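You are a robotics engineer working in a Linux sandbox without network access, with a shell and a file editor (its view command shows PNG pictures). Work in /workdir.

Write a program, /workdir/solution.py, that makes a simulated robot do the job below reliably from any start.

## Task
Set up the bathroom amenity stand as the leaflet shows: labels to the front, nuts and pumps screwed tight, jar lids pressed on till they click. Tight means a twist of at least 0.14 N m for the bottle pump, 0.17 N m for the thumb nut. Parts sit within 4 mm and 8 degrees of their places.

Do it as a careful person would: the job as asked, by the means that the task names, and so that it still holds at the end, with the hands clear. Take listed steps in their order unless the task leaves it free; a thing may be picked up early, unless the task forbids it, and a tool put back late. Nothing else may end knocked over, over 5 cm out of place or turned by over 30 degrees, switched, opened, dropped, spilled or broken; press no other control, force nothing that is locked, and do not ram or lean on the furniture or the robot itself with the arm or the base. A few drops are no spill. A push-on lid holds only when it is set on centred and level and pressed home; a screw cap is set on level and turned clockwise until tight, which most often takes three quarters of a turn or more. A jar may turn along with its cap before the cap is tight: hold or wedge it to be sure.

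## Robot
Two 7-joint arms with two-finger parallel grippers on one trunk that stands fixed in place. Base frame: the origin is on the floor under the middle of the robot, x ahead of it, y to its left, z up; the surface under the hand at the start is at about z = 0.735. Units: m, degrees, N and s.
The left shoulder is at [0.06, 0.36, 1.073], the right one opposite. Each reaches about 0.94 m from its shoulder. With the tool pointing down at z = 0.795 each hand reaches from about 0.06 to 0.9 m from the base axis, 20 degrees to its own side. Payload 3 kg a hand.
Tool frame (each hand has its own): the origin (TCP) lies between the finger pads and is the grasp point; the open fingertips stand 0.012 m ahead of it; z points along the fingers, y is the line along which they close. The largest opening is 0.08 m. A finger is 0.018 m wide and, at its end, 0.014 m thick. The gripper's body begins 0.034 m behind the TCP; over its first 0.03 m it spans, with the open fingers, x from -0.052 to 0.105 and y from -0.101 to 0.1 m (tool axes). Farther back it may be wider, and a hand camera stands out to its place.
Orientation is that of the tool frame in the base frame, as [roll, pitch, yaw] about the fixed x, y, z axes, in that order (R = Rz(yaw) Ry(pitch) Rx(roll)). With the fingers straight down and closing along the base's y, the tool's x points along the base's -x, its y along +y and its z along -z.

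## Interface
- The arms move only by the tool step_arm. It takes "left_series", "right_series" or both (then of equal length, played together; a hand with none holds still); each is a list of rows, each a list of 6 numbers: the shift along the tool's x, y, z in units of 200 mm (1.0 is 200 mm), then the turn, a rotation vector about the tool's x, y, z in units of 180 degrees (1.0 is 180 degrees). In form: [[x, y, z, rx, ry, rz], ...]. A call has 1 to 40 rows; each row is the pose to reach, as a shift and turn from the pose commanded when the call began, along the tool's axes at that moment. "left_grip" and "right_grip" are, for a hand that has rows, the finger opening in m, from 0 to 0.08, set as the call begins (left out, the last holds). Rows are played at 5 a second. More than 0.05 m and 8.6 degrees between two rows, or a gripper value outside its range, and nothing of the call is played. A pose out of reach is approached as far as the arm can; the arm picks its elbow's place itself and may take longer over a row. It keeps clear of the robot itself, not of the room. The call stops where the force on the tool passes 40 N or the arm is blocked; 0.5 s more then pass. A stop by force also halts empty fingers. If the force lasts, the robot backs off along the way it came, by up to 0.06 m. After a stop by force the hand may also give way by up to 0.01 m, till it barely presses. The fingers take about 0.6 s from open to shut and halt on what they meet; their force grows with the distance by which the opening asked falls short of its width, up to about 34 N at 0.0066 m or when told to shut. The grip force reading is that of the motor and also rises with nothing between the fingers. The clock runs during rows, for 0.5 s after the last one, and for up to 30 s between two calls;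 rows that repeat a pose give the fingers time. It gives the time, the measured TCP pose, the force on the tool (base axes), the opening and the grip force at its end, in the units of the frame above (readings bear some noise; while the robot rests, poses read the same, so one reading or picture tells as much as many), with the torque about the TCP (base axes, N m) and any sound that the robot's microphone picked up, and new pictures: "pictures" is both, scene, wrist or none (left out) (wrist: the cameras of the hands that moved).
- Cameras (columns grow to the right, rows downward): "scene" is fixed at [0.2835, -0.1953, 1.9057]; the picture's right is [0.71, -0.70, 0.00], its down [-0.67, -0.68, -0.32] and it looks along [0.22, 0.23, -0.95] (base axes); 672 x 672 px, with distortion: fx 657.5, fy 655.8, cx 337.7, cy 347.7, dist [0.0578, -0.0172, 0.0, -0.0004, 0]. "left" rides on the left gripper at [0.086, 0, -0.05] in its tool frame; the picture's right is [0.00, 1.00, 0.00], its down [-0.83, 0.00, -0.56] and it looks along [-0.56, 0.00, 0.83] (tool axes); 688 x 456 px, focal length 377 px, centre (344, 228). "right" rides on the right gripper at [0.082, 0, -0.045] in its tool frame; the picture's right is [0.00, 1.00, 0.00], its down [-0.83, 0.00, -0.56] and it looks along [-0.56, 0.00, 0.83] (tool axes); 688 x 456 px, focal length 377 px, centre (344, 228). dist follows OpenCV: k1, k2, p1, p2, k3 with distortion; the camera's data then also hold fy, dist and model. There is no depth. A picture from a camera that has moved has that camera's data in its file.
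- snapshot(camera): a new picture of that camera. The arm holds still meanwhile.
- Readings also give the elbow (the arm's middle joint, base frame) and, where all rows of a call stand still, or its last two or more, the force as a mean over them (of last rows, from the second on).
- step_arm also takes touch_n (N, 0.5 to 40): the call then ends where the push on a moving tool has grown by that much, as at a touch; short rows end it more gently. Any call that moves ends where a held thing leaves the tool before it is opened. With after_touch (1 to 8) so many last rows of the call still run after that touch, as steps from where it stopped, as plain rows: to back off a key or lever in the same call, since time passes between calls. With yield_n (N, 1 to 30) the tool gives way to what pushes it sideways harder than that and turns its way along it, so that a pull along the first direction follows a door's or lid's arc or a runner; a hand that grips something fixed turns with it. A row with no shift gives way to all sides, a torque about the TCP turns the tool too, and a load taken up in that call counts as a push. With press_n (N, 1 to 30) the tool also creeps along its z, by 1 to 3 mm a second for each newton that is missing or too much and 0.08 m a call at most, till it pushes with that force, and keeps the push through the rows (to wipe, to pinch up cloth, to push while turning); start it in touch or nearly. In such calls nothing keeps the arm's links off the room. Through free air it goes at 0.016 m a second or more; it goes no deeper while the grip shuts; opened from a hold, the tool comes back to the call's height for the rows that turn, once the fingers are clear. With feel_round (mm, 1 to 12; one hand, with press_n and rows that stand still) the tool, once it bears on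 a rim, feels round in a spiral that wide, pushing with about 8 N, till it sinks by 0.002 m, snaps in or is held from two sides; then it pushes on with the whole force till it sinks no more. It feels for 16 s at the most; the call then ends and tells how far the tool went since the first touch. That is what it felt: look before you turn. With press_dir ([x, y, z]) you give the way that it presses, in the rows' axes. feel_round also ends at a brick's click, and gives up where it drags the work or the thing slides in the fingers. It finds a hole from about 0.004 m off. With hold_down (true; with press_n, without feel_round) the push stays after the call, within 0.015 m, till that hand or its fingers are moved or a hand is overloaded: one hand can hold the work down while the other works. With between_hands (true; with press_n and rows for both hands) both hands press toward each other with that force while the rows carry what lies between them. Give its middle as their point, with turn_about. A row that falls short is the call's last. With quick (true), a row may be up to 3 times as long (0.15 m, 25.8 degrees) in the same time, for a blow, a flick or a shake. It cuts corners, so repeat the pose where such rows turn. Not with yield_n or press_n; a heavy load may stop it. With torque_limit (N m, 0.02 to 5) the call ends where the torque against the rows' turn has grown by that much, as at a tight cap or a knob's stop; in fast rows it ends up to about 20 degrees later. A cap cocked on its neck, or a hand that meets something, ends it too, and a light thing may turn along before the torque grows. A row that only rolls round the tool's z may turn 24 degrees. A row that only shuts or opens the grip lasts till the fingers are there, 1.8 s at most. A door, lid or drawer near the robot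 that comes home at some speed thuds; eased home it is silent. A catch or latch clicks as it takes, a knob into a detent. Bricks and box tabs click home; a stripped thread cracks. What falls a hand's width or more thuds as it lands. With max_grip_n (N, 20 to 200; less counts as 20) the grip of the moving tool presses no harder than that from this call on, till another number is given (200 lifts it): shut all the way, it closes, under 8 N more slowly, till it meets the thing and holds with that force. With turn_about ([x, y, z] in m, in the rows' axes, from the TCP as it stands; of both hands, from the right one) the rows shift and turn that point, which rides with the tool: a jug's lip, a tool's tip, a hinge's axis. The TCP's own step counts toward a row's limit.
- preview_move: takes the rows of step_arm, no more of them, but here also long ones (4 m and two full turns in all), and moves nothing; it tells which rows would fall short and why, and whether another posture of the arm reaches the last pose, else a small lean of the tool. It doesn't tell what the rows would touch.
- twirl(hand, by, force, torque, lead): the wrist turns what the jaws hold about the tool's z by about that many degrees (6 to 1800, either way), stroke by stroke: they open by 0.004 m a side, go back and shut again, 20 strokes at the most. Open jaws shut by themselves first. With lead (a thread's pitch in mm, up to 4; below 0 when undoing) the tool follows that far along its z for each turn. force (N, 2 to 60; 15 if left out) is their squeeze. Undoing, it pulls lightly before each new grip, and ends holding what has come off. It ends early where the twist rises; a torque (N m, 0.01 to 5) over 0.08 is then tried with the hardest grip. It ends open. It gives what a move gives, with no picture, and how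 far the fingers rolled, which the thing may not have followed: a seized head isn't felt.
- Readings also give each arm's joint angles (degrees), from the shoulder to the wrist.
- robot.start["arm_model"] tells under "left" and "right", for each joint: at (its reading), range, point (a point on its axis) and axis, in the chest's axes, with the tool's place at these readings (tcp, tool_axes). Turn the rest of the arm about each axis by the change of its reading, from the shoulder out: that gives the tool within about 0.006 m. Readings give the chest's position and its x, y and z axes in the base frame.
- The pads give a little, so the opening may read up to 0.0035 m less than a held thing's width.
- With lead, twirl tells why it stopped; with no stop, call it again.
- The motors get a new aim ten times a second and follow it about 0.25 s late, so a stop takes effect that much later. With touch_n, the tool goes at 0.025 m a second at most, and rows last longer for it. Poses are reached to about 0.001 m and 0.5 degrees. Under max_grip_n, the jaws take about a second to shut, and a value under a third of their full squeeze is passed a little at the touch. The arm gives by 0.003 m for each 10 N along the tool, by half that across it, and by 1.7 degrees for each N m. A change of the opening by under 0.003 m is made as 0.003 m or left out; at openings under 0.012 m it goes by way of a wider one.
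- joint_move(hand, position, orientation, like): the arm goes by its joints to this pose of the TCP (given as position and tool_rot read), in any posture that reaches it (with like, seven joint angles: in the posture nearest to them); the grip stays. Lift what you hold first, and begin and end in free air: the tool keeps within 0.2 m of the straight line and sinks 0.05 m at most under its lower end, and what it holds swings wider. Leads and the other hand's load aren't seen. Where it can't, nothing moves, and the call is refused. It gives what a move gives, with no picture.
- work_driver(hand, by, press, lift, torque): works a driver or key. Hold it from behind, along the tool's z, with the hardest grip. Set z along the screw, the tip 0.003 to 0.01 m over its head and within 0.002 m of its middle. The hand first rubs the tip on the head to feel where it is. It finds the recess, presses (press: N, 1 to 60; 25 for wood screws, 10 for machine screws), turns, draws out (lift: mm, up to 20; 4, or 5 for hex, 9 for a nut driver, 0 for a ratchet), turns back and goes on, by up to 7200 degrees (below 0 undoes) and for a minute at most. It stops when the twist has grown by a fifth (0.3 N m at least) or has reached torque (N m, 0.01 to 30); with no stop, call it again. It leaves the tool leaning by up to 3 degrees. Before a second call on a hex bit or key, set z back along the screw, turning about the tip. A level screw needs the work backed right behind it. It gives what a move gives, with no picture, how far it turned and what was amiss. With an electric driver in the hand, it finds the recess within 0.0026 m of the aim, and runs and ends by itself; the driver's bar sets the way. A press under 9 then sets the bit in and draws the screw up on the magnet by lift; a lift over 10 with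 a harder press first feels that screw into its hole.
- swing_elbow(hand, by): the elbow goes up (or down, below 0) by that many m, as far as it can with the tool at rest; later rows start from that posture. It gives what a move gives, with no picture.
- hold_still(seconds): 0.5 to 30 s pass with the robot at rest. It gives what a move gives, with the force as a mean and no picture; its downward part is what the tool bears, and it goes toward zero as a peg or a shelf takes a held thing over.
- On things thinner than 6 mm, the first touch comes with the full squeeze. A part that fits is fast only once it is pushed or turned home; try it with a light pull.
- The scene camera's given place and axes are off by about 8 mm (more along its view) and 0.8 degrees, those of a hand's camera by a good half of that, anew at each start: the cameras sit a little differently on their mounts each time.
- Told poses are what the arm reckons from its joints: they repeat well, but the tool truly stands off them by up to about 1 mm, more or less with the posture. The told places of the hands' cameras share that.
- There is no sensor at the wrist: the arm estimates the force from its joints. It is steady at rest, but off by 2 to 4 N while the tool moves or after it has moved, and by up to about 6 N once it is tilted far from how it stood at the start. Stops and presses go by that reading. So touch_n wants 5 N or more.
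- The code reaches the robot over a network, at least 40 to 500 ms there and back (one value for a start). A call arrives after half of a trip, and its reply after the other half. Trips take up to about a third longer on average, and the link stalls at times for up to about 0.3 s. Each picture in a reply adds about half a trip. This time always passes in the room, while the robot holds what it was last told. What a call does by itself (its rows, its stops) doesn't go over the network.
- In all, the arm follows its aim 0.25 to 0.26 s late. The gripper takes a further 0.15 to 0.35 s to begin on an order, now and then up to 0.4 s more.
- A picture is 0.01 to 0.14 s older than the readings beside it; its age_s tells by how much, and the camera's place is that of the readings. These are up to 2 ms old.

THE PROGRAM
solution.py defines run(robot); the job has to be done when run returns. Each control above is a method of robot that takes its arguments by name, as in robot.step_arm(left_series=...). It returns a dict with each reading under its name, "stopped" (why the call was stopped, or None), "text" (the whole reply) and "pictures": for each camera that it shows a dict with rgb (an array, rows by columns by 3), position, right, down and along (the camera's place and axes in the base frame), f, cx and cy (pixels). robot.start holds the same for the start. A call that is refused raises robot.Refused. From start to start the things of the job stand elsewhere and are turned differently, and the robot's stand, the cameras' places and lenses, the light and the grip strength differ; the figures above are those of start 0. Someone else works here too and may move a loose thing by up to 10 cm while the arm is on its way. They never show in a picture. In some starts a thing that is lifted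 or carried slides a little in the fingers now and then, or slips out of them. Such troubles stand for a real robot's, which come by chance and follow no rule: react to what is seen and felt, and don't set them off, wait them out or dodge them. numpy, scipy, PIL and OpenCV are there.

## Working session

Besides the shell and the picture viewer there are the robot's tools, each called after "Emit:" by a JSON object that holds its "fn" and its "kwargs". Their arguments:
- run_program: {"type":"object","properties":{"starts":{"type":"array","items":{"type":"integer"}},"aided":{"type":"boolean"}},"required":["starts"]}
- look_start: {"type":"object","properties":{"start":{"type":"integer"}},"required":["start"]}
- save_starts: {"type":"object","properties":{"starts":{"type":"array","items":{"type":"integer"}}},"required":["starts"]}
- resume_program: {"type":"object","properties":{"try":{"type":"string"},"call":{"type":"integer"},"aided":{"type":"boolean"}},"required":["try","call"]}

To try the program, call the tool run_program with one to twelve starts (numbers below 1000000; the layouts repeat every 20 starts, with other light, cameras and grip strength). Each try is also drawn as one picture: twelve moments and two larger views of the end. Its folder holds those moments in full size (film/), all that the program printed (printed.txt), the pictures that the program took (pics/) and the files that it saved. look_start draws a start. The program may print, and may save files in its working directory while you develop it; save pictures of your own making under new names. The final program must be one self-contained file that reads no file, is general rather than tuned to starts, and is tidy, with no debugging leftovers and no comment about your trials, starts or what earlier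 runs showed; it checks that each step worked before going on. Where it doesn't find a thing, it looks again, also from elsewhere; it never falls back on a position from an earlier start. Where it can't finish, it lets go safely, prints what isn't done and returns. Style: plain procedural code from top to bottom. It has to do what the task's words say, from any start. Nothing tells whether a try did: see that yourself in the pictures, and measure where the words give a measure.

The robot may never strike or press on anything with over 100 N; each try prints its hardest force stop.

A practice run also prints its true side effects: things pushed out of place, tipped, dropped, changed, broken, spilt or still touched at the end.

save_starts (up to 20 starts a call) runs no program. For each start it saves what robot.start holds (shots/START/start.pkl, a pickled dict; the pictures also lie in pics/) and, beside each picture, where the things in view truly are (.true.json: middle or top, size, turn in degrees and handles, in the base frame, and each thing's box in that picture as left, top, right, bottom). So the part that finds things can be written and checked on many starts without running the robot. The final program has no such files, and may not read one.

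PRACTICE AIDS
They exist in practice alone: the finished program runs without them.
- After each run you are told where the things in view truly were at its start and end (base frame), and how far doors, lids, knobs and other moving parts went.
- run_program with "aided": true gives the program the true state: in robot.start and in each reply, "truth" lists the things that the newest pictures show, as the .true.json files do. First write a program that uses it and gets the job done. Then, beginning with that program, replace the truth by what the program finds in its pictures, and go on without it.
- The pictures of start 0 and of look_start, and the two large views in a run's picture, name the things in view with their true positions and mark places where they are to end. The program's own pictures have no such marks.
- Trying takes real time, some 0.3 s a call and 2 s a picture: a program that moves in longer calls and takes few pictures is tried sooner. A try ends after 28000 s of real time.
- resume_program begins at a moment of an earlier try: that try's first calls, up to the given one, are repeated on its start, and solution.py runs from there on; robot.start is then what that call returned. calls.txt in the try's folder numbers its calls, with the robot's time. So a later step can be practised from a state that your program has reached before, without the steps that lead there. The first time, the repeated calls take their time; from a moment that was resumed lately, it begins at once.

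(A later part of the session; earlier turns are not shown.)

```bash
cd /workdir; cat src/d_vision.py; cat src/z_dev.py
```

```text
# ---------------------------------------------------------------- finding the parts

# Each colour is a stroke in the plane of log(red / green) and log(green / blue): its two ends and
# its width, then the mean and spread of the log of its brightness.
COLOURS = {
    "white": ((0.0, 0.07), (0.08, 0.19), 0.04, 4.85, 0.35),
    "black": ((-0.02, 0.0), (0.12, 0.25), 0.07, 3.05, 0.35),
    "orange": ((0.56, 0.75), (0.72, 1.25), 0.08, 3.9, 0.5),
    "green": ((-0.2, 0.55), (-0.8, 0.48), 0.09, 3.8, 0.5),
    "purple": ((0.33, -0.15), (0.34, -0.6), 0.08, 4.0, 0.5),
    "blue": ((-0.15, -0.16), (-0.36, -0.28), 0.06, 4.2, 0.4),
    "pink": ((0.47, 0.03), (0.53, 0.22), 0.07, 4.3, 0.4),
    "teal": ((-0.3, 0.13), (-1.05, 0.02), 0.08, 3.8, 0.45),
    "brass": ((0.25, 1.1), (0.45, 1.6), 0.12, 4.0, 0.55),
    "tan": ((0.3, 0.66), (0.45, 0.8), 0.06, 4.5, 0.45),
    "yellow": ((0.09, 0.65), (0.18, 0.97), 0.05, 4.55, 0.45),
    "wood": ((0.13, 0.33), (0.26, 0.52), 0.04, 4.6, 0.5),
    "table": ((-0.1, -0.01), (-0.19, -0.08), 0.035, 4.6, 0.45),
    "slate": ((-0.07, 0.0), (-0.01, 0.05), 0.035, 4.2, 0.45),
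}
SHAPE_DATA = {}


def shape_data(kind):
    """Points on a kind's skin with their normals, areas and paint, and its middle and size."""
    if kind not in SHAPE_DATA:
        solids, random = KINDS[kind]["solids"], np.random.default_rng(0)
        hulls = [ConvexHull(solid) for solid in solids]
        faces = np.vstack([solid[hull.simplices] for solid, hull in zip(solids, hulls)])
        normals = np.vstack([hull.equations[:, :3] for hull in hulls])
        areas = np.cumsum(norm(np.cross(faces[:, 1] - faces[:, 0], faces[:, 2] - faces[:, 0])))
        chosen = np.searchsorted(areas, (np.arange(220) + 0.5) / 220 * areas[-1])
        points = (random.dirichlet([1, 1, 1], 220)[..., None] * faces[chosen]).sum(1)
        normals = normals[chosen]
        label = (points >= LABEL[0] - 0.1).all(1) & (points <= LABEL[2] + 0.1).all(1) & (kind == "bottle")
        white = label | (points[:, 2] < -0.5) | ((normals[:, 2] > 0.9) & (kind == "jar")
                                                 & (norm(points[:, :2]) < 18.5))
        middle = points[points[:, 2] > -0.5].mean(0) * UP
        SHAPE_DATA[kind] = dict(points=points, normals=normals, white=white, middle=middle,
                                size=norm(points[points[:, 2] > -0.5] - middle).max())
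    return SHAPE_DATA[kind]


def middle_of(kind, place):
    return moved(place, shape_data(kind)["middle"][None])[..., 0, :]


def colour_map(view, colour):
    """How likely each point of the half-size picture is to have this colour."""
    if "colours" not in view:
        small = cv2.resize(view["rgb"], None, fx=0.5, fy=0.5, interpolation=cv2.INTER_AREA)
        level = np.log(small * arms[view["hand"]]["gain"] + 6)
        tint, light, odds = level[..., :2] - level[..., 1:], level.mean(2), {}
        for name, (one, two, width, mean, spread) in COLOURS.items():
            way = np.subtract(two, one)
            off = tint - one - np.clip((tint - one) @ way / (way @ way), 0, 1)[..., None] * way
            square = dot(off, off) / width ** 2 + ((light - mean) / spread) ** 2
            odds[name] = (1 + square / 6) ** -4.5 / (width * (norm(way) + 2.5 * width) * spread)
        total = sum(odds.values()) + 0.05
        view["colours"] = {name: (odd / total).astype(np.float32) for name, odd in odds.items()}
    return view["colours"][colour]


def outline(view, kind, place, screen):
    """Points of the thing that should lie on edges in the view, with the edges' normals there."""
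    camera = camera_pose(view)
    seen_from, eye = inv(camera) @ place, camera[:3, 3]
    if middle_of(kind, seen_from)[2] < 30:
        return np.zeros((0, 3)), np.zeros((0, 2)), 1
    loops = []
    for solid in KINDS[kind]["solids"]:
        spots = pixels(view, moved(seen_from, solid)).astype(np.float32)
        loops.append(solid[cv2.convexHull(spots, returnPoints=False)[:, 0]])
    covers = [pixels(view, moved(seen_from, loop)) for loop in loops]
    loops += [line for line, facing in KINDS[kind]["lines"]
              if unit(inv(seen_from)[:3, 3] - line.mean(0)) @ facing > 0.25]
    points, normals = [], []
    for index, loop in enumerate(loops):
        loop = np.vstack([loop, loop[:1]])
        spots = pixels(view, moved(seen_from, loop))
        run = np.r_[0, np.cumsum(norm(np.diff(spots, axis=0)) + 1e-6)]
        marks = np.arange(0.5, run[-1], max(3, run[-1] / 150))
        side = np.searchsorted(run, marks) - 1
        part = ((marks - run[side]) / np.diff(run)[side])[:, None]
        found = loop[side] + part * (loop[side + 1] - loop[side])
        bare = np.ones(len(found), bool)
        for number, cover in enumerate(covers):
            if number != index and (index < len(covers) or number > 0):
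                inward = unit(np.roll(cover, -1, 0) - cover)[:, ::-1] * [-1, 1]
                bare &= dot(pixels(view, moved(seen_from, found))[:, None] - cover, inward).min(1) < -1
        points.append(found[bare])
        normals.append((unit(spots[side + 1] - spots[side])[:, ::-1] * [1, -1])[bare])
    points, normals = np.vstack(points), np.vstack(normals)
    shown = in_picture(view, pixels(view, moved(seen_from, points)))
    shown &= ~hidden(moved(place, points), eye, screen)
    return points[shown], normals[shown], max(len(points), 1)


def edge_matches(view, kind, place, screen, reach):
    """For each point of the outline: how far the picture's nearest edge lies off, and how strong it is."""
    points, normals, count = outline(view, kind, place, screen)
    if len(points) < 8:
        return None
    if "root" not in view:
        view["root"] = 12 * np.sqrt(view["rgb"] * arms[view["hand"]]["gain"] + 2)
    local = moved(inv(camera_pose(view)) @ place, points)
    offsets, change = slopes(view["root"], pixels(view, local), normals, reach)
    offset, height = peaks(offsets, norm(change) * np.exp(-0.5 * (offsets / (1.2 * reach)) ** 2))
    return dict(points=points, local=local, normals=normals, offset=offset, height=height,
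                share=len(points) / count)


def fit_pose(name, place, views, reaches, sigma=(20, 20, 20, 20, 20, 20), anchor=None):
    """Moves the thing's outline on to the edges in the views.

    sigma tells how far it is likely to move along and about the axes of anchor.
    """
    kind, change = things[name]["kind"], np.zeros(6)
    anchor = pose(*middle_of(kind, place)) if anchor is None else anchor
    offset, stiffness = inv(anchor) @ place, 1 / np.square(sigma, dtype=float)
    blocks = [screens(view, name) for view in views]
    for reach in reaches:
        rows, gaps_px, weights = [], [], []
        for view, screen in zip(views, blocks):
            match = edge_matches(view, kind, place, screen, reach)
            if match is None:
                continue
            local, normals = match["local"], match["normals"]
            pull = view["focal"] / local[:, 2:] * np.c_[normals, -dot(normals, local[:, :2]) / local[:, 2]]
            pull = pull @ (inv(anchor) @ camera_pose(view))[:3, :3].T
            arm = moved(inv(anchor) @ place, match["points"]) - change[:3]
            rows.append(np.c_[pull, np.radians(np.cross(arm, pull))])
            gaps_px.append(match["offset"])
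            weights.append(np.clip(match["height"] / 4 - 0.5, 0, 1) * min(1, 60 / len(local)))
        if not rows:
            break
        rows, gaps_px, weights, step = np.vstack(rows), np.hstack(gaps_px), np.hstack(weights), np.zeros(6)
        for scale in (reach, reach / 2, reach / 3, reach / 4):
            weight = weights / (1 + ((gaps_px - rows @ step) / scale) ** 2) / (0.5 + 0.25 * reach) ** 2
            step = np.linalg.solve(rows.T * weight @ rows + np.diag(stiffness),
                                   rows.T @ (weight * gaps_px) - stiffness * change)
        change = change + step
        place = anchor @ nudge(change) @ offset
    return place


def agreement(name, place, view):
    """How well the view bears out this pose, from 0 to 1, and what share of the thing it shows."""
    kind, screen = things[name]["kind"], screens(view, name)
    match = edge_matches(view, kind, place, screen, 3)
    if match is None:
        return 0.0, 0.0
    edges = np.mean(np.clip(match["height"] / 3 - 0.6, 0, 1) * (np.abs(match["offset"]) < 1.3))
    data, camera = shape_data(kind), camera_pose(view)
    skin = moved(place, data["points"])
    spots = pixels(view, moved(inv(camera), skin))
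    weight = np.maximum(dot(data["normals"] @ place[:3, :3].T, unit(camera[:3, 3] - skin)), 0) ** 2
    weight *= in_picture(view, spots) & ~hidden(skin, camera[:3, 3], screen)
    own, white = (sample(colour_map(view, colour), spots / 2) for colour in (things[name]["colour"], "white"))
    paint = weight @ np.where(data["white"], 1 - own, own) / (weight.sum() + 1e-6)
    return edges * min(1.0, 0.25 + paint), match["share"]


def support(name, place, views):
    """The agreement of several views, each counted by the share of the thing that it shows."""
    marks = np.array([agreement(name, place, view) for view in views])
    return marks[:, 0] @ marks[:, 1] / max(marks[:, 1].sum(), 0.6)


def levelled(kind, place, limit):
    """The pose tipped to the nearest way in which the thing rests, if that is within the limit."""
    for rest in [np.eye(4)] + KINDS[kind]["rests"]:
        top = place[:3, :3] @ rest[2, :3]
        if len(KINDS[kind]["yaws"]) > 2 and abs(rest[2, 2]) < 0.5:
            top = unit(UP - place[:3, 2] * (place[2, 2] - rest[2, 2]))
        if angle(top, UP) < limit:
            middle = pose(*middle_of(kind, place))
            tip = angle(top, UP) * unit(np.cross(top, UP))
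            return middle @ nudge(np.r_[0, 0, 0, tip]) @ inv(middle) @ place
    return None


def lowest(kind, place):
    return moved(place, np.vstack(KINDS[kind]["solids"]))[:, 2].min()


def refine(name, place, views, reaches=(8, 6, 4, 3, 2)):
    """Fits the pose both freely and as resting flat; gives the better mark and its pose."""
    kind = things[name]["kind"]
    free = fit_pose(name, place, views, reaches)
    choices = [(0.0, free)]
    for start, again in ((place, reaches), (free, (4, 3, 2))):
        flat = levelled(kind, start, 14)
        if flat is not None:
            spot = middle_of(kind, flat)
            ground = BOARD if distances(bundle(TOPS[1:2]), spot[None] * [1, 1, 0])[0, 0] < 0 else 0
            drop = lowest(kind, flat) - ground
            grounded = drop < 7
            flat = fit_pose(name, shifted(flat, -UP * drop * grounded), views, again,
                            (20, 20, 0.2 if grounded else 3, 0.05, 0.05, 20))
            choices.append((0.06 if grounded else 0.03, flat))
    marks = [support(name, choice, views) + bonus + 0.06 * (choice[2, 2] > 0.9) - misfit(name, choice)
             for bonus, choice in choices]
    return max(marks), choices[np.argmax(marks)][1]


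def colour_seeds(name, views, near, count):
    """Points, as low and high corner give the region, at which the views show the thing's colour."""
    kind, (low, high) = things[name]["kind"], near
    size = min(shape_data(kind)["size"], 40)
    grid = np.mgrid[low[0]:high[0]:7.0, low[1]:high[1]:7.0, 8:120:10.0].reshape(3, -1).T
    grid = grid[(grid[:, 2] < 70) | (kind in ("pump", "bar", "nut"))]
    grid = grid[(distances(bundle(WALLS), grid).min(0) > -15) & (grid[:, 0] > -375)]
    votes, voters = np.zeros(len(grid)), np.zeros(len(grid))
    for view in views:
        local = moved(inv(camera_pose(view)), grid)
        spots, chart = pixels(view, local), colour_map(view, things[name]["colour"])
        shown = in_picture(view, spots) & (norm(local) < 560) & (local[:, 2] > 60)
        shown[shown] = ~hidden(grid[shown], camera_pose(view)[:3, 3], above_tops(screens(view, name)))
        if not shown.any():
            continue
        radius = 0.5 * size * view["focal"] / np.median(local[shown, 2])
        blob = cv2.GaussianBlur(chart, (0, 0), 0.45 * radius) - cv2.GaussianBlur(chart, (0, 0), 1.3 * radius)
        values = np.zeros(len(grid))
        for part in np.array_split(np.flatnonzero(shown), len(grid) // 30000 + 1):
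            values[part] = sample(blob, spots[part] / 2) if len(part) else 0
        votes, voters = votes + values, voters + shown
    votes /= voters + 0.7
    others = part_blocks([name])
    seeds = []
    for index in np.argsort(-votes)[:3000]:
        if len(seeds) == count or votes[index] < 0.04:
            break
        if all(norm(grid[index] - seed) > 0.9 * size for seed in seeds) and \
                (not others or distances(bundle(others), grid[index][None]).min() > 0):
            seeds.append(grid[index])
    return seeds


def colour_poses(name, seed, views):
    """Poses round the seed in which the thing best covers its colour in the views, best first."""
    kind, random = things[name]["kind"], np.random.default_rng(1)
    data, patches = shape_data(kind), []
    for view in views:
        camera = camera_pose(view)
        local = moved(inv(camera), seed[None])[0]
        half = (data["size"] + 25) * view["focal"] * norm(local) / local[2] ** 2
        corner, pitch = pixels(view, local) - half, half / 24
        spots = corner + pitch * np.mgrid[:49, :49][::-1].transpose(1, 2, 0).reshape(-1, 2)
        rays = unit(np.c_[(spots - view["centre"]) / view["focal"], np.ones(len(spots))])
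        fronts = moved(camera, rays * (norm(local) - min(data["size"], 30)))
        shown = in_picture(view, spots) & ~hidden(fronts, camera[:3, 3], above_tops(screens(view, name)))
        own, white = (sample(colour_map(view, colour), spots / 2) for colour in (things[name]["colour"], "white"))
        patch = np.c_[own - 0.3, 0.7 * white - 0.7 * own] * shown[:, None]
        patches.append((view, inv(camera), corner, pitch, patch.reshape(49, 49, 2).astype(np.float32)))

    def cover(places):
        total = np.zeros(len(places))
        for view, inverse, corner, pitch, patch in patches:
            seen_from = (inverse @ places).astype(np.float32)
            points = moved(seen_from, data["points"].astype(np.float32))
            facing = -dot(data["normals"].astype(np.float32) @ seen_from[:, :3, :3].transpose(0, 2, 1), unit(points))
            values = sample(patch, (pixels(view, points) - corner) / pitch)
            total += dot(np.maximum(facing, 0), np.where(data["white"], values[..., 1], values[..., 0]))
        lowest = moved(places, data["points"])[..., 2].min(1)
        return total / len(patches) / 55 - np.maximum(-lowest - 1, 0) / 40

    centred = pose(*-data["middle"])
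    round_thing = len(KINDS[kind]["yaws"]) > 2
    starts = [pose(*seed, yaw) @ rest @ centred
              for index, rest in enumerate([np.eye(4)] + KINDS[kind]["rests"])
              for yaw in range(0, 360 if kind in ("bottle", "pump") or index else 180, 30)[:2 if round_thing and not index else 12]]
    places = np.array(starts)
    for shift, yaw, tilt, keep in ((8, 10, 3, 24), (5, 9, 7, 12), (3, 6, 6, 8), (2, 4, 4, 6), (1.3, 3, 3, 6)):
        steps = random.normal(size=(len(places), 600 // len(places), 6)) * [shift, shift, shift, tilt, tilt, yaw]
        steps[..., :2] *= max(1, data["size"] / 45)
        steps[:, 0] = 0
        middles = frame(np.tile(np.eye(3), (len(places), 1, 1)), middle_of(kind, places))[:, None]
        trials = middles @ nudge(steps.reshape(-1, 6)).reshape(*steps.shape[:2], 4, 4) @ inv(middles) @ places[:, None]
        marks = cover(trials.reshape(-1, 4, 4)).reshape(steps.shape[:2])
        order = np.argsort(-marks.max(1))[:keep]
        places = trials[order, marks.argmax(1)[order]]
    return places


def best_views(views, point, name, count=4):
    """The views that show this point best."""
    def merit(view):
        camera = camera_pose(view)
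        local = moved(inv(camera), point[None])
        around = point + np.mgrid[-1:2, -1:2, 0:2].reshape(3, -1).T * [18, 18, 12]
        shown = in_picture(view, pixels(view, moved(inv(camera), around)))
        return (shown & ~hidden(around, camera[:3, 3], screens(view, name))).mean() * 300 / (norm(local[0]) + 100)

    ranked = sorted(((merit(view), index) for index, view in enumerate(views)), reverse=True)
    return [views[index] for mark, index in ranked[:count] if mark > 0.2]


def search(name, views, near, hints=()):
    """The pose that the views bear out best, among the hints and in the region, and its mark."""
    best = (0.0, None)
    for hint in hints:
        chosen = best_views(views, middle_of(things[name]["kind"], hint), name)
        if chosen:
            best = max(best, refine(name, hint, chosen), key=lambda found: found[0])
    for seed in colour_seeds(name, views, near, 5) if best[0] < 0.6 else []:
        chosen = best_views(views, seed, name)
        for place in colour_poses(name, seed, chosen) if chosen else []:
            best = max(best, refine(name, place, chosen), key=lambda found: found[0])
        if best[0] > 0.75:
            break
    return best


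def misfit(name, place):
    """A deduction for a pose in which the thing floats or sits inside something else."""
    data, others = shape_data(things[name]["kind"]), part_blocks([name, things[name]["base"]])
    skin = moved(place, data["points"])
    core = moved(place, (data["points"] + data["middle"]) / 2)
    sunk = -distances(bundle(TOPS[:2] + WALLS[:3]), skin).min()
    shared = (distances(bundle(others), core).min(0) < 0).mean() if others else 0
    afloat = distances(bundle(TOPS + FIXTURES + part_blocks([name])), skin).min()
    return np.clip((sunk - 4) / 30, 0, 0.5) + np.clip((afloat - 5) / 30, 0, 0.5) + shared


def face_label(name, place, views):
    """Turns a bottle's pose so that its label is where the views have it; tells if they leave no doubt."""
    grid = np.mgrid[-22:-21, -14:15:7, 27:60:8].reshape(3, -1).T.astype(float)
    odds = np.zeros(4)
    for view in views:
        camera, screen = camera_pose(view), screens(view, name)
        for side in range(4):
            turned = place @ pose(yaw=90 * side)
            points = moved(turned, grid)
            spots = pixels(view, moved(inv(camera), points))
            shown = in_picture(view, spots) & ~hidden(points, camera[:3, 3], screen)
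            facing = -turned[:3, 0] @ unit(camera[:3, 3] - points.mean(0))
            if facing > 0.15 and shown.sum() > 5:
                own, white = (np.mean(sample(colour_map(view, colour), spots[shown] / 2))
                              for colour in (things[name]["colour"], "white"))
                odds[side] += min(1, 3 * facing) * np.sqrt(shown.mean()) * (0.2 + white - 1.5 * own)
    first, second = np.argsort(-odds)[:2]
    log("label", name, odds)  # DEV
    return place @ pose(yaw=90 * first), odds[first] - odds[second] > 0.35




# ---- DEV
import pickle as _pickle, time as _time
_VIEWS, _T0, _CALLS = [], _time.time(), [0]
np.set_printoptions(precision=2, suppress=True, linewidth=200)


def log(*a):
    with open("log.txt", "a") as f:
        print(*[round(float(x), 3) if isinstance(x, (float, np.floating)) else x for x in a], file=f)


def log_call(hand, steps, width, options):
    r = link["reply"]; _CALLS[0] += 1
    extra = [l for l in r["text"].split("\n") if not l.startswith(("left_", "right_", "chest", "time", "stops so", "stopped")) and "joints allow" not in l]
    p = posture(hand, tool_pose(hand)); t = tool_pose(hand)
    log(f"  c{_CALLS[0]} {hand[0]} t{r['time_s']} n{len(steps)} w{width and round(width, 1)}", {k: v for k, v in options.items() if not k.startswith(hand) and k != "pictures"} or "", t[:3, 3].round(1), t[:3, 2], "W", round(opening(hand), 1), "F", reading(hand, "wrist_force"),
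        "q", [round(q) for q in reading(hand, "joint angles")], "model", round(float(p["fold"])), round(float(p["roll"])), (r["stopped"] or "")[:110], extra or "")
    with open("post.txt", "a") as f:
        print(hand, *told_pose(hand)[:3].ravel(), *reading(hand, "joint angles"), *reading(hand, "elbow"), file=f)


def log_view(view, picture):
    view["id"] = len(_VIEWS)
    _VIEWS.append({**{k: v for k, v in view.items() if k != "rgb"}, "png": cv2.imencode(".png", np.asarray(picture["rgb"]))[1], "call": _CALLS[0], "truth": link["reply"].get("truth"),
                   "things": {n: dict(t) for n, t in things.items()}, "holds": arms[view["hand"]]["holds"], "grip": arms[view["hand"]]["grip"]})


def dump():
    _pickle.dump(dict(views=_VIEWS, arms=arms, things=things), open("views.pkl", "wb"))
    log("real", _time.time() - _T0, "cpu", _time.process_time())
```

```bash
cd /workdir; cat src/y_survey_test.py; cat dev/off.py dev/t_det.py dev/fake.py; ls runs; ls runs/009_start116; grep -v '^  c' runs/009_start116/log.txt | cut -c1-220; grep -n -i "force\|stop" runs/009_start116/log.txt | cut -c1-330 | head
```

```text
def run(robot):
    wake(robot)
    first = find_stand()
    for hand in (first, other(first)):
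        measure_stand(hand)
        spots = {"right": [(110, -330), (-60, -400), (150, -420), (40, -380)], "left": [(60, 330), (-90, 260), (90, 440), (60, 400)]}[hand]
        seen = []
        for x, y in spots:
            seen.append(look(hand, np.array([x, y, 30.0]), 300, seen))
        for tg in {"right": [(-60, -280, 20), (37, -290, 40)], "left": [(-55, 370, 15), (145, 320, 100)]}[hand]:
            seen = []
            for k in range(3):
                seen.append(look(hand, np.array(tg, float), 220, seen))
        s = 1 if hand == "left" else -1
        for x, y, z, yaw, lean in ((-45, s * 130, 170, 0, 0), (0, -s * 60, 170, -s * 50, -24), (30, s * 100, 180, s * 90, 0), (-45, s * 100, 170, -s * 90, 20), (-120, 0, 150, 0, 0)):
            g = pose(x, y, z, yaw, lean) @ DOWN
            if np.isfinite(strain(hand, g)):
                travel(hand, g, 80, picture=True); take_view(hand)["tag"] = 1
        g = pose(0, 90 if hand == "left" else -10, 140) @ DOWN
        travel(hand, g, 0); g = shifted(g, -UP * 92)
        follow(hand, between(tool_pose(hand), g, 25) + [g] * 2)
        for k in range(3):
            follow(hand, between(tool_pose(hand), shifted(g, -UP * 14), 1.0 + 0.5 * k), touch_n=6)
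            log("touch", tool_pose(hand)[2, 3] - 12.5 - SLAB)
            follow(hand, [g] * 3)
    dump()
import sys,pickle,cv2,json,glob,numpy as np,importlib.util,os
os.chdir('/tmp')
sys.path[:0]=['/workdir/dev']
from mont import mont
def code(*parts):
    src=''.join(open(f).read() for p in parts for f in sorted(glob.glob(f'/workdir/src/{p}*.py')))+open('/workdir/src/z_dev.py').read()
    open('/tmp/sol.py','w').write(src); spec=importlib.util.spec_from_file_location('sol','/tmp/sol.py'); m=importlib.util.module_from_spec(spec); spec.loader.exec_module(m); return m
def load(S,run):
    d=pickle.load(open(f'/workdir/runs/{run}/views.pkl','rb')); S.arms.clear(); S.arms.update(d['arms']); S.things.clear(); S.things.update(d['things'])
    for v in d['views']:
        v['raw']=cv2.imdecode(v['png'],1); v['rgb']=cv2.GaussianBlur(v['raw'].astype(np.float32),(0,0),0.7)
    return d['views']
NAMES={'tooth mug':'mug','cotton bud jar':'jar_b','cotton pad jar':'jar_p','soap dish':'dish','shampoo bottle':'bottle_o','shower gel bottle':'bottle_g','body lotion bottle':'bottle_p','thumb nut':'nut','soap bar':'soap','small sign':'sign','locking bar':'bar','bottle pump':'pump','jar lid':'lid'}
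MID=dict(mug=39,jar=26,dish=12,bottle=51,nut=8.5,soap=13,sign=37,bar=4,pump=-18,lid=8.75)
def truth(s):
    T={}
    for f in sorted(glob.glob(f'/workdir/shots/{s%20}/pics/*.true.json')):
        for o in json.load(open(f))['things']:
            if o['name'] in NAMES: T[(o['name'],tuple(o['centre']))]=o
    bar=[k[1] for k in T if k[0]=='locking bar']; pm=[k[1] for k in T if k[0]=='small sign']
    o0=np.r_[np.array(bar[0][:2])-[.155,0] if bar else np.array(pm[0][:2])-[.035,-.405],.735]
    L=[(NAMES[k[0]],(np.array(k[1])-o0)*1e3+([5,0,0] if 'pump' in k[0] else 0),o['yaw']+90,o['tilt']) for k,o in T.items() if k[0]!='jar lid']
    return L+[('lid',np.array([-60,y,17.75]),0,0) for y in(-245,-320)]
from off import *
import time
S=code('a','b','c','d')
PARTS=[('bottle_o','orange'),('bottle_g','green'),('bottle_p','purple'),('jar_p','pink'),('jar_b','blue'),('soap','yellow'),('sign','teal'),('lid_1','tan'),('lid_2','tan'),('nut_1','brass'),('nut_2','brass'),('pump_1','black'),('pump_2','black'),('pump_3','black'),('bar','white'),('mug_1','white'),('mug_2','white'),('dish','white')]
def prep(run):
    V=load(S,run)
    for h in S.arms: S.balance_white(h,[v for v in V[:13] if v['hand']==h])
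    return V
def draw(v,names=None):
    im=np.clip(v['raw']*1.2,0,255).astype(np.uint8)
    for n,t in S.things.items():
        if t['pose'] is None or (names and n not in names): continue
        P,N,_=S.outline(v,t['kind'],t['pose'],S.screens(v,n))
        for u in S.pixels(v,S.moved(S.inv(S.camera_pose(v))@t['pose'],P)): cv2.circle(im,(int(round(u[0])),int(round(u[1]))),0,(255,0,0),1)
    return im
if __name__=='__main__':
  for s in map(int,sys.argv[1:]):
    V=prep(f'008_start{s}')[:23]; T=truth(s)
    for n,c in PARTS: S.things[n]=dict(kind=n.split('_')[0],colour=c,pose=None)
    o=[];t0=time.time()
    for n,c in PARTS:
        m,p=S.search(n,V,((-380,-610),(400,600)))
        if m>.3: S.things[n]['pose']=p
        k=n.split('_')[0]
        if p is None: o.append(f'{n} NONE'); continue
        ctr=S.moved(p,np.array([[0,0,MID[k]]]))[0]; d,q=min((np.linalg.norm(x[1]-ctr),i) for i,x in enumerate(T) if n.startswith(x[0])); q=T[q]
        tilt=S.angle(p[:3,2],S.UP); dy=(np.degrees(np.arctan2(p[1,0],p[0,0]))-q[2]+180)%360-180
        bad=d>4 or abs(tilt-q[3])>4 or (k=='bottle' and q[3]<30 and abs(dy)>5)
        o.append(f'{n} {m:.2f}'+(f' BAD(d{d:.0f} t{tilt:.0f}/{q[3]} y{dy:.0f} at {ctr.round()})' if bad else ''))
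    print(s,round(time.time()-t0),'; '.join(o),flush=True)
def crop(v,n,size=230,zoom=None,show=True):
    t=S.things[n]; loc=S.moved(S.inv(S.camera_pose(v)),S.middle_of(t['kind'],t['pose'])[None])[0]; c=S.pixels(v,loc)
    sc=zoom or size/2/((S.shape_data(t['kind'])['size']+10)*v['focal']/loc[2])
    im=cv2.warpAffine(np.clip(v['raw']*S.arms[v['hand']]['gain']*1.2,0,255).astype(np.uint8),np.array([[-sc,0,size/2+sc*c[0]],[0,-sc,size/2+sc*c[1]]]),(size,size),flags=cv2.INTER_CUBIC)
    P,N,_=S.outline(v,t['kind'],t['pose'],S.screens(v,n))
    if show:
        for u in S.pixels(v,S.moved(S.inv(S.camera_pose(v))@t['pose'],P)): cv2.circle(im,tuple(np.round(size/2-(u-c)*sc).astype(int)),0,(0,255,255),2)
    cv2.putText(im,'%s %d %.2f %.2f'%(n,v['id'],*S.agreement(n,t['pose'],v)),(2,12),0,.42,(255,0,0),1)
    return im
def set_truth(s):
    cnt={}
    for n,c,y,t in truth(s):
        k=n.split('_')[0]
        if k in('lid','nut','pump','mug'): cnt[k]=cnt.get(k,0)+1; n=f'{k}_{cnt[k]}'
        S.things[n]=dict(kind=k,colour=dict(PARTS)[n],pose=None if t else S.pose(c[0],c[1],c[2]-MID[k],y))
"""kinematic stand-in for the robot, to catch plain errors offline"""
import numpy as np,pickle,copy
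from scipy.spatial.transform import Rotation as Rot
class Fake:
    class Refused(Exception): pass
    def __init__(s,n):
        s.start=pickle.load(open(f'/workdir/shots/{n}/start.pkl','rb')); s.r=copy.copy(s.start); s.t=0
    def step_arm(s,**k):
        r=s.r=dict(s.r); r['stopped']=None; r['text']=''
        for h in('left','right'):
            if h+'_series' in k:
                rows=np.array(k[h+'_series']); assert 1<=len(rows)<=40
                P=np.vstack([np.zeros(6),rows]); RR=Rot.from_rotvec(P[:,3:]*np.pi)
                assert (np.linalg.norm(np.diff(P[:,:3],axis=0),axis=1)*.2).max()<=.05,'shift'
                d=(RR[:-1].inv()*RR[1:]).as_rotvec(degrees=True)
                assert np.linalg.norm(d,axis=1).max()<=(24 if abs(d[:,:2]).max()<1e-6 else 8.6),'turn'
                R=Rot.from_euler('xyz',r[h+'_tool_rot'],degrees=True)
                r[h+'_position']=list(np.array(r[h+'_position'])+R.apply(rows[-1,:3]*.2)); r[h+'_tool_rot']=list((R*RR[-1]).as_euler('xyz',degrees=True))
                if h+'_grip' in k: r[h+'_gripper_width']=k[h+'_grip']
                s.t+=len(rows)*.2+.8; r['time_s']=round(s.t,1)
        return r
002_start0
003_start14
004_start14
005_start14
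006_start14
007_start14
007_start34
007_start54
008_start100
008_start102
008_start105
008_start106
008_start107
008_start108
008_start110
008_start111
008_start113
008_start115
008_start117
008_start119
009_start101
009_start103
009_start108
009_start116
calls.txt
film
film.png
log.txt
pics
post.txt
printed.txt
solution.py
views.pkl
stand contrast 0.595 [676. -22. 735.   0.   0.   0.]
calibrated left [677.41 -24.54 734.98   0.01  -0.11  -9.  ] [10.86  2.15  3.37  0.08 -4.64  7.53] 0.13 1167
gain [0.93 1.04 1.13]
touch 7.682
touch 1.583
touch 1.482
calibrated right [686.76 -18.66 735.     0.11  -0.14   1.56] [-3.26  1.69 -0.73  0.6   0.65 -1.49] 0.132 1165
gain [1.17 1.26 1.34]
touch 2.015
touch 1.914
touch 2.016
real 139.642 cpu 3.875
27:  c24 l t80.0 n6 wNone  [ 0.5 88.6 54. ] [-0.01 -0.01 -1.  ] W 0.0 F [-0.1, 1.0, -1.3] q [-8, 59, 42, 87, -46, 53, 40] model 43 16 stopped in row 6 (left hand): the force on the tool passed its limit at 40 N (the readings are from after the  
28:  c25 l t82.5 n21 wNone {'touch_n': 6} [ 0.4 88.7 47.6] [-0.01 -0.01 -1.  ] W 0.0 F [-1.6, 0.7, 0.0] q [-8, 60, 42, 86, -46, 52, 40] model 42 16 stopped in row 9 (left hand): the force on the tool changed by as much as was asked; the commanded pose now li 
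31:  c27 l t86.0 n10 wNone {'touch_n': 6} [-0.3 90.6 41.5] [-0.  0. -1.] W 0.0 F [-0.2, -0.2, 0.3] q [-8, 60, 41, 87, -47, 52, 40] model 41 16 stopped in row 8 (left hand): the force on the tool changed by as much as was asked; the commanded pose now li 
34:  c29 l t89.2 n7 wNone {'touch_n': 6} [ 0.1 90.  41.4] [-0.  0. -1.] W 0.0 F [-0.8, -0.2, 0.5] q [-7, 60, 41, 87, -46, 51, 40] model 41 16 stopped in row 6 (left hand): the force on the tool changed by as much as was asked; the commanded pose now li 
63:  c55 r t167.9 n15 wNone {'touch_n': 6} [  0.1 -10.4  41.9] [-0. -0. -1.] W 0.0 F [-1.1, -0.7, 1.5] q [47, 54, -24, 85, 27, 46, 12] model 43 -26 stopped in row 10 (right hand): the force on the tool changed by as much as was asked; the commanded pose now  
66:  c57 r t171.5 n10 wNone {'touch_n': 6} [  0.3 -10.   41.8] [-0. -0. -1.] W 0.0 F [0.6, -0.7, -0.7] q [47, 54, -23, 85, 26, 46, 12] model 43 -26 stopped in row 8 (right hand): the force on the tool changed by as much as was asked; the commanded pose now l 
69:  c59 r t174.6 n7 wNone {'touch_n': 6} [ -0.1 -10.3  41.9] [-0. -0. -1.] W 0.0 F [-0.9, 0.0, 0.5] q [47, 54, -23, 85, 26, 46, 12] model 43 -26 stopped in row 6 (right hand): the force on the tool changed by as much as was asked; the commanded pose now l 
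```

```bash
cd /workdir; for s in 101 103 108 116; do echo == $s; grep -v '^  c' runs/009_start$s/log.txt | cut -c1-200; done
```

```text
== 101
stand contrast 0.599 [ 680. -174.  735.    0.    0.    0.]
calibrated left [ 687.09 -170.17  734.38   -0.09    0.01    1.05] [ 3.77 -0.89  2.17  0.21  0.75 -0.55] 0.188 1179
gain [0.94 0.95 0.97]
touch 1.964
touch 1.965
touch 2.164
calibrated right [ 685.01 -171.15  731.94   -0.      0.08   -0.02] [ 0.1   1.78 -7.83 -0.03 -0.09 -0.03] 0.185 1154
gain [1.1 1.1 1.1]
touch 4.762
touch 4.762
touch 4.761
real 148.974 cpu 4.149
== 103
stand contrast 0.59 [684. -62. 735.   0.   0.   0.]
calibrated left [684.72 -70.37 737.13  -0.11   0.14  -0.16] [-5.06 -1.51 -0.89  0.21 -0.36  0.56] 0.172 1209
gain [0.92 0.92 0.85]
touch -0.652
touch -0.753
touch -0.753
calibrated right [687.01 -75.   734.66   0.05   0.03  -9.7 ] [18.19  0.56 -6.38  0.11 -5.9   8.37] 0.147 1233
gain [1.15 1.14 1.09]
touch 1.946
touch 1.945
touch 1.845
real 125.88 cpu 3.939
== 108
stand contrast 0.6 [ 628. -114.  735.    0.    0.    0.]
calibrated left [ 637.28 -119.4   734.5     0.06   -0.15    0.32] [-0.12  6.23  0.75  0.24 -0.29  0.06] 0.17 1113
gain [1.03 1.08 1.07]
touch 1.909
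touch 1.709
touch 2.008
calibrated right [ 638.78 -123.14  734.21    0.15   -0.2    -6.68] [11.56 -2.37 -0.14 -0.09 -3.8   5.49] 0.154 1171
gain [1.06 1.11 1.14]
touch 1.622
touch 1.423
touch 1.622
real 122.366 cpu 4.06
== 116
stand contrast 0.595 [676. -22. 735.   0.   0.   0.]
calibrated left [677.41 -24.54 734.98   0.01  -0.11  -9.  ] [10.86  2.15  3.37  0.08 -4.64  7.53] 0.13 1167
gain [0.93 1.04 1.13]
touch 7.682
touch 1.583
touch 1.482
calibrated right [686.76 -18.66 735.     0.11  -0.14   1.56] [-3.26  1.69 -0.73  0.6   0.65 -1.49] 0.132 1165
gain [1.17 1.26 1.34]
touch 2.015
touch 1.914
touch 2.016
real 139.642 cpu 3.875
```

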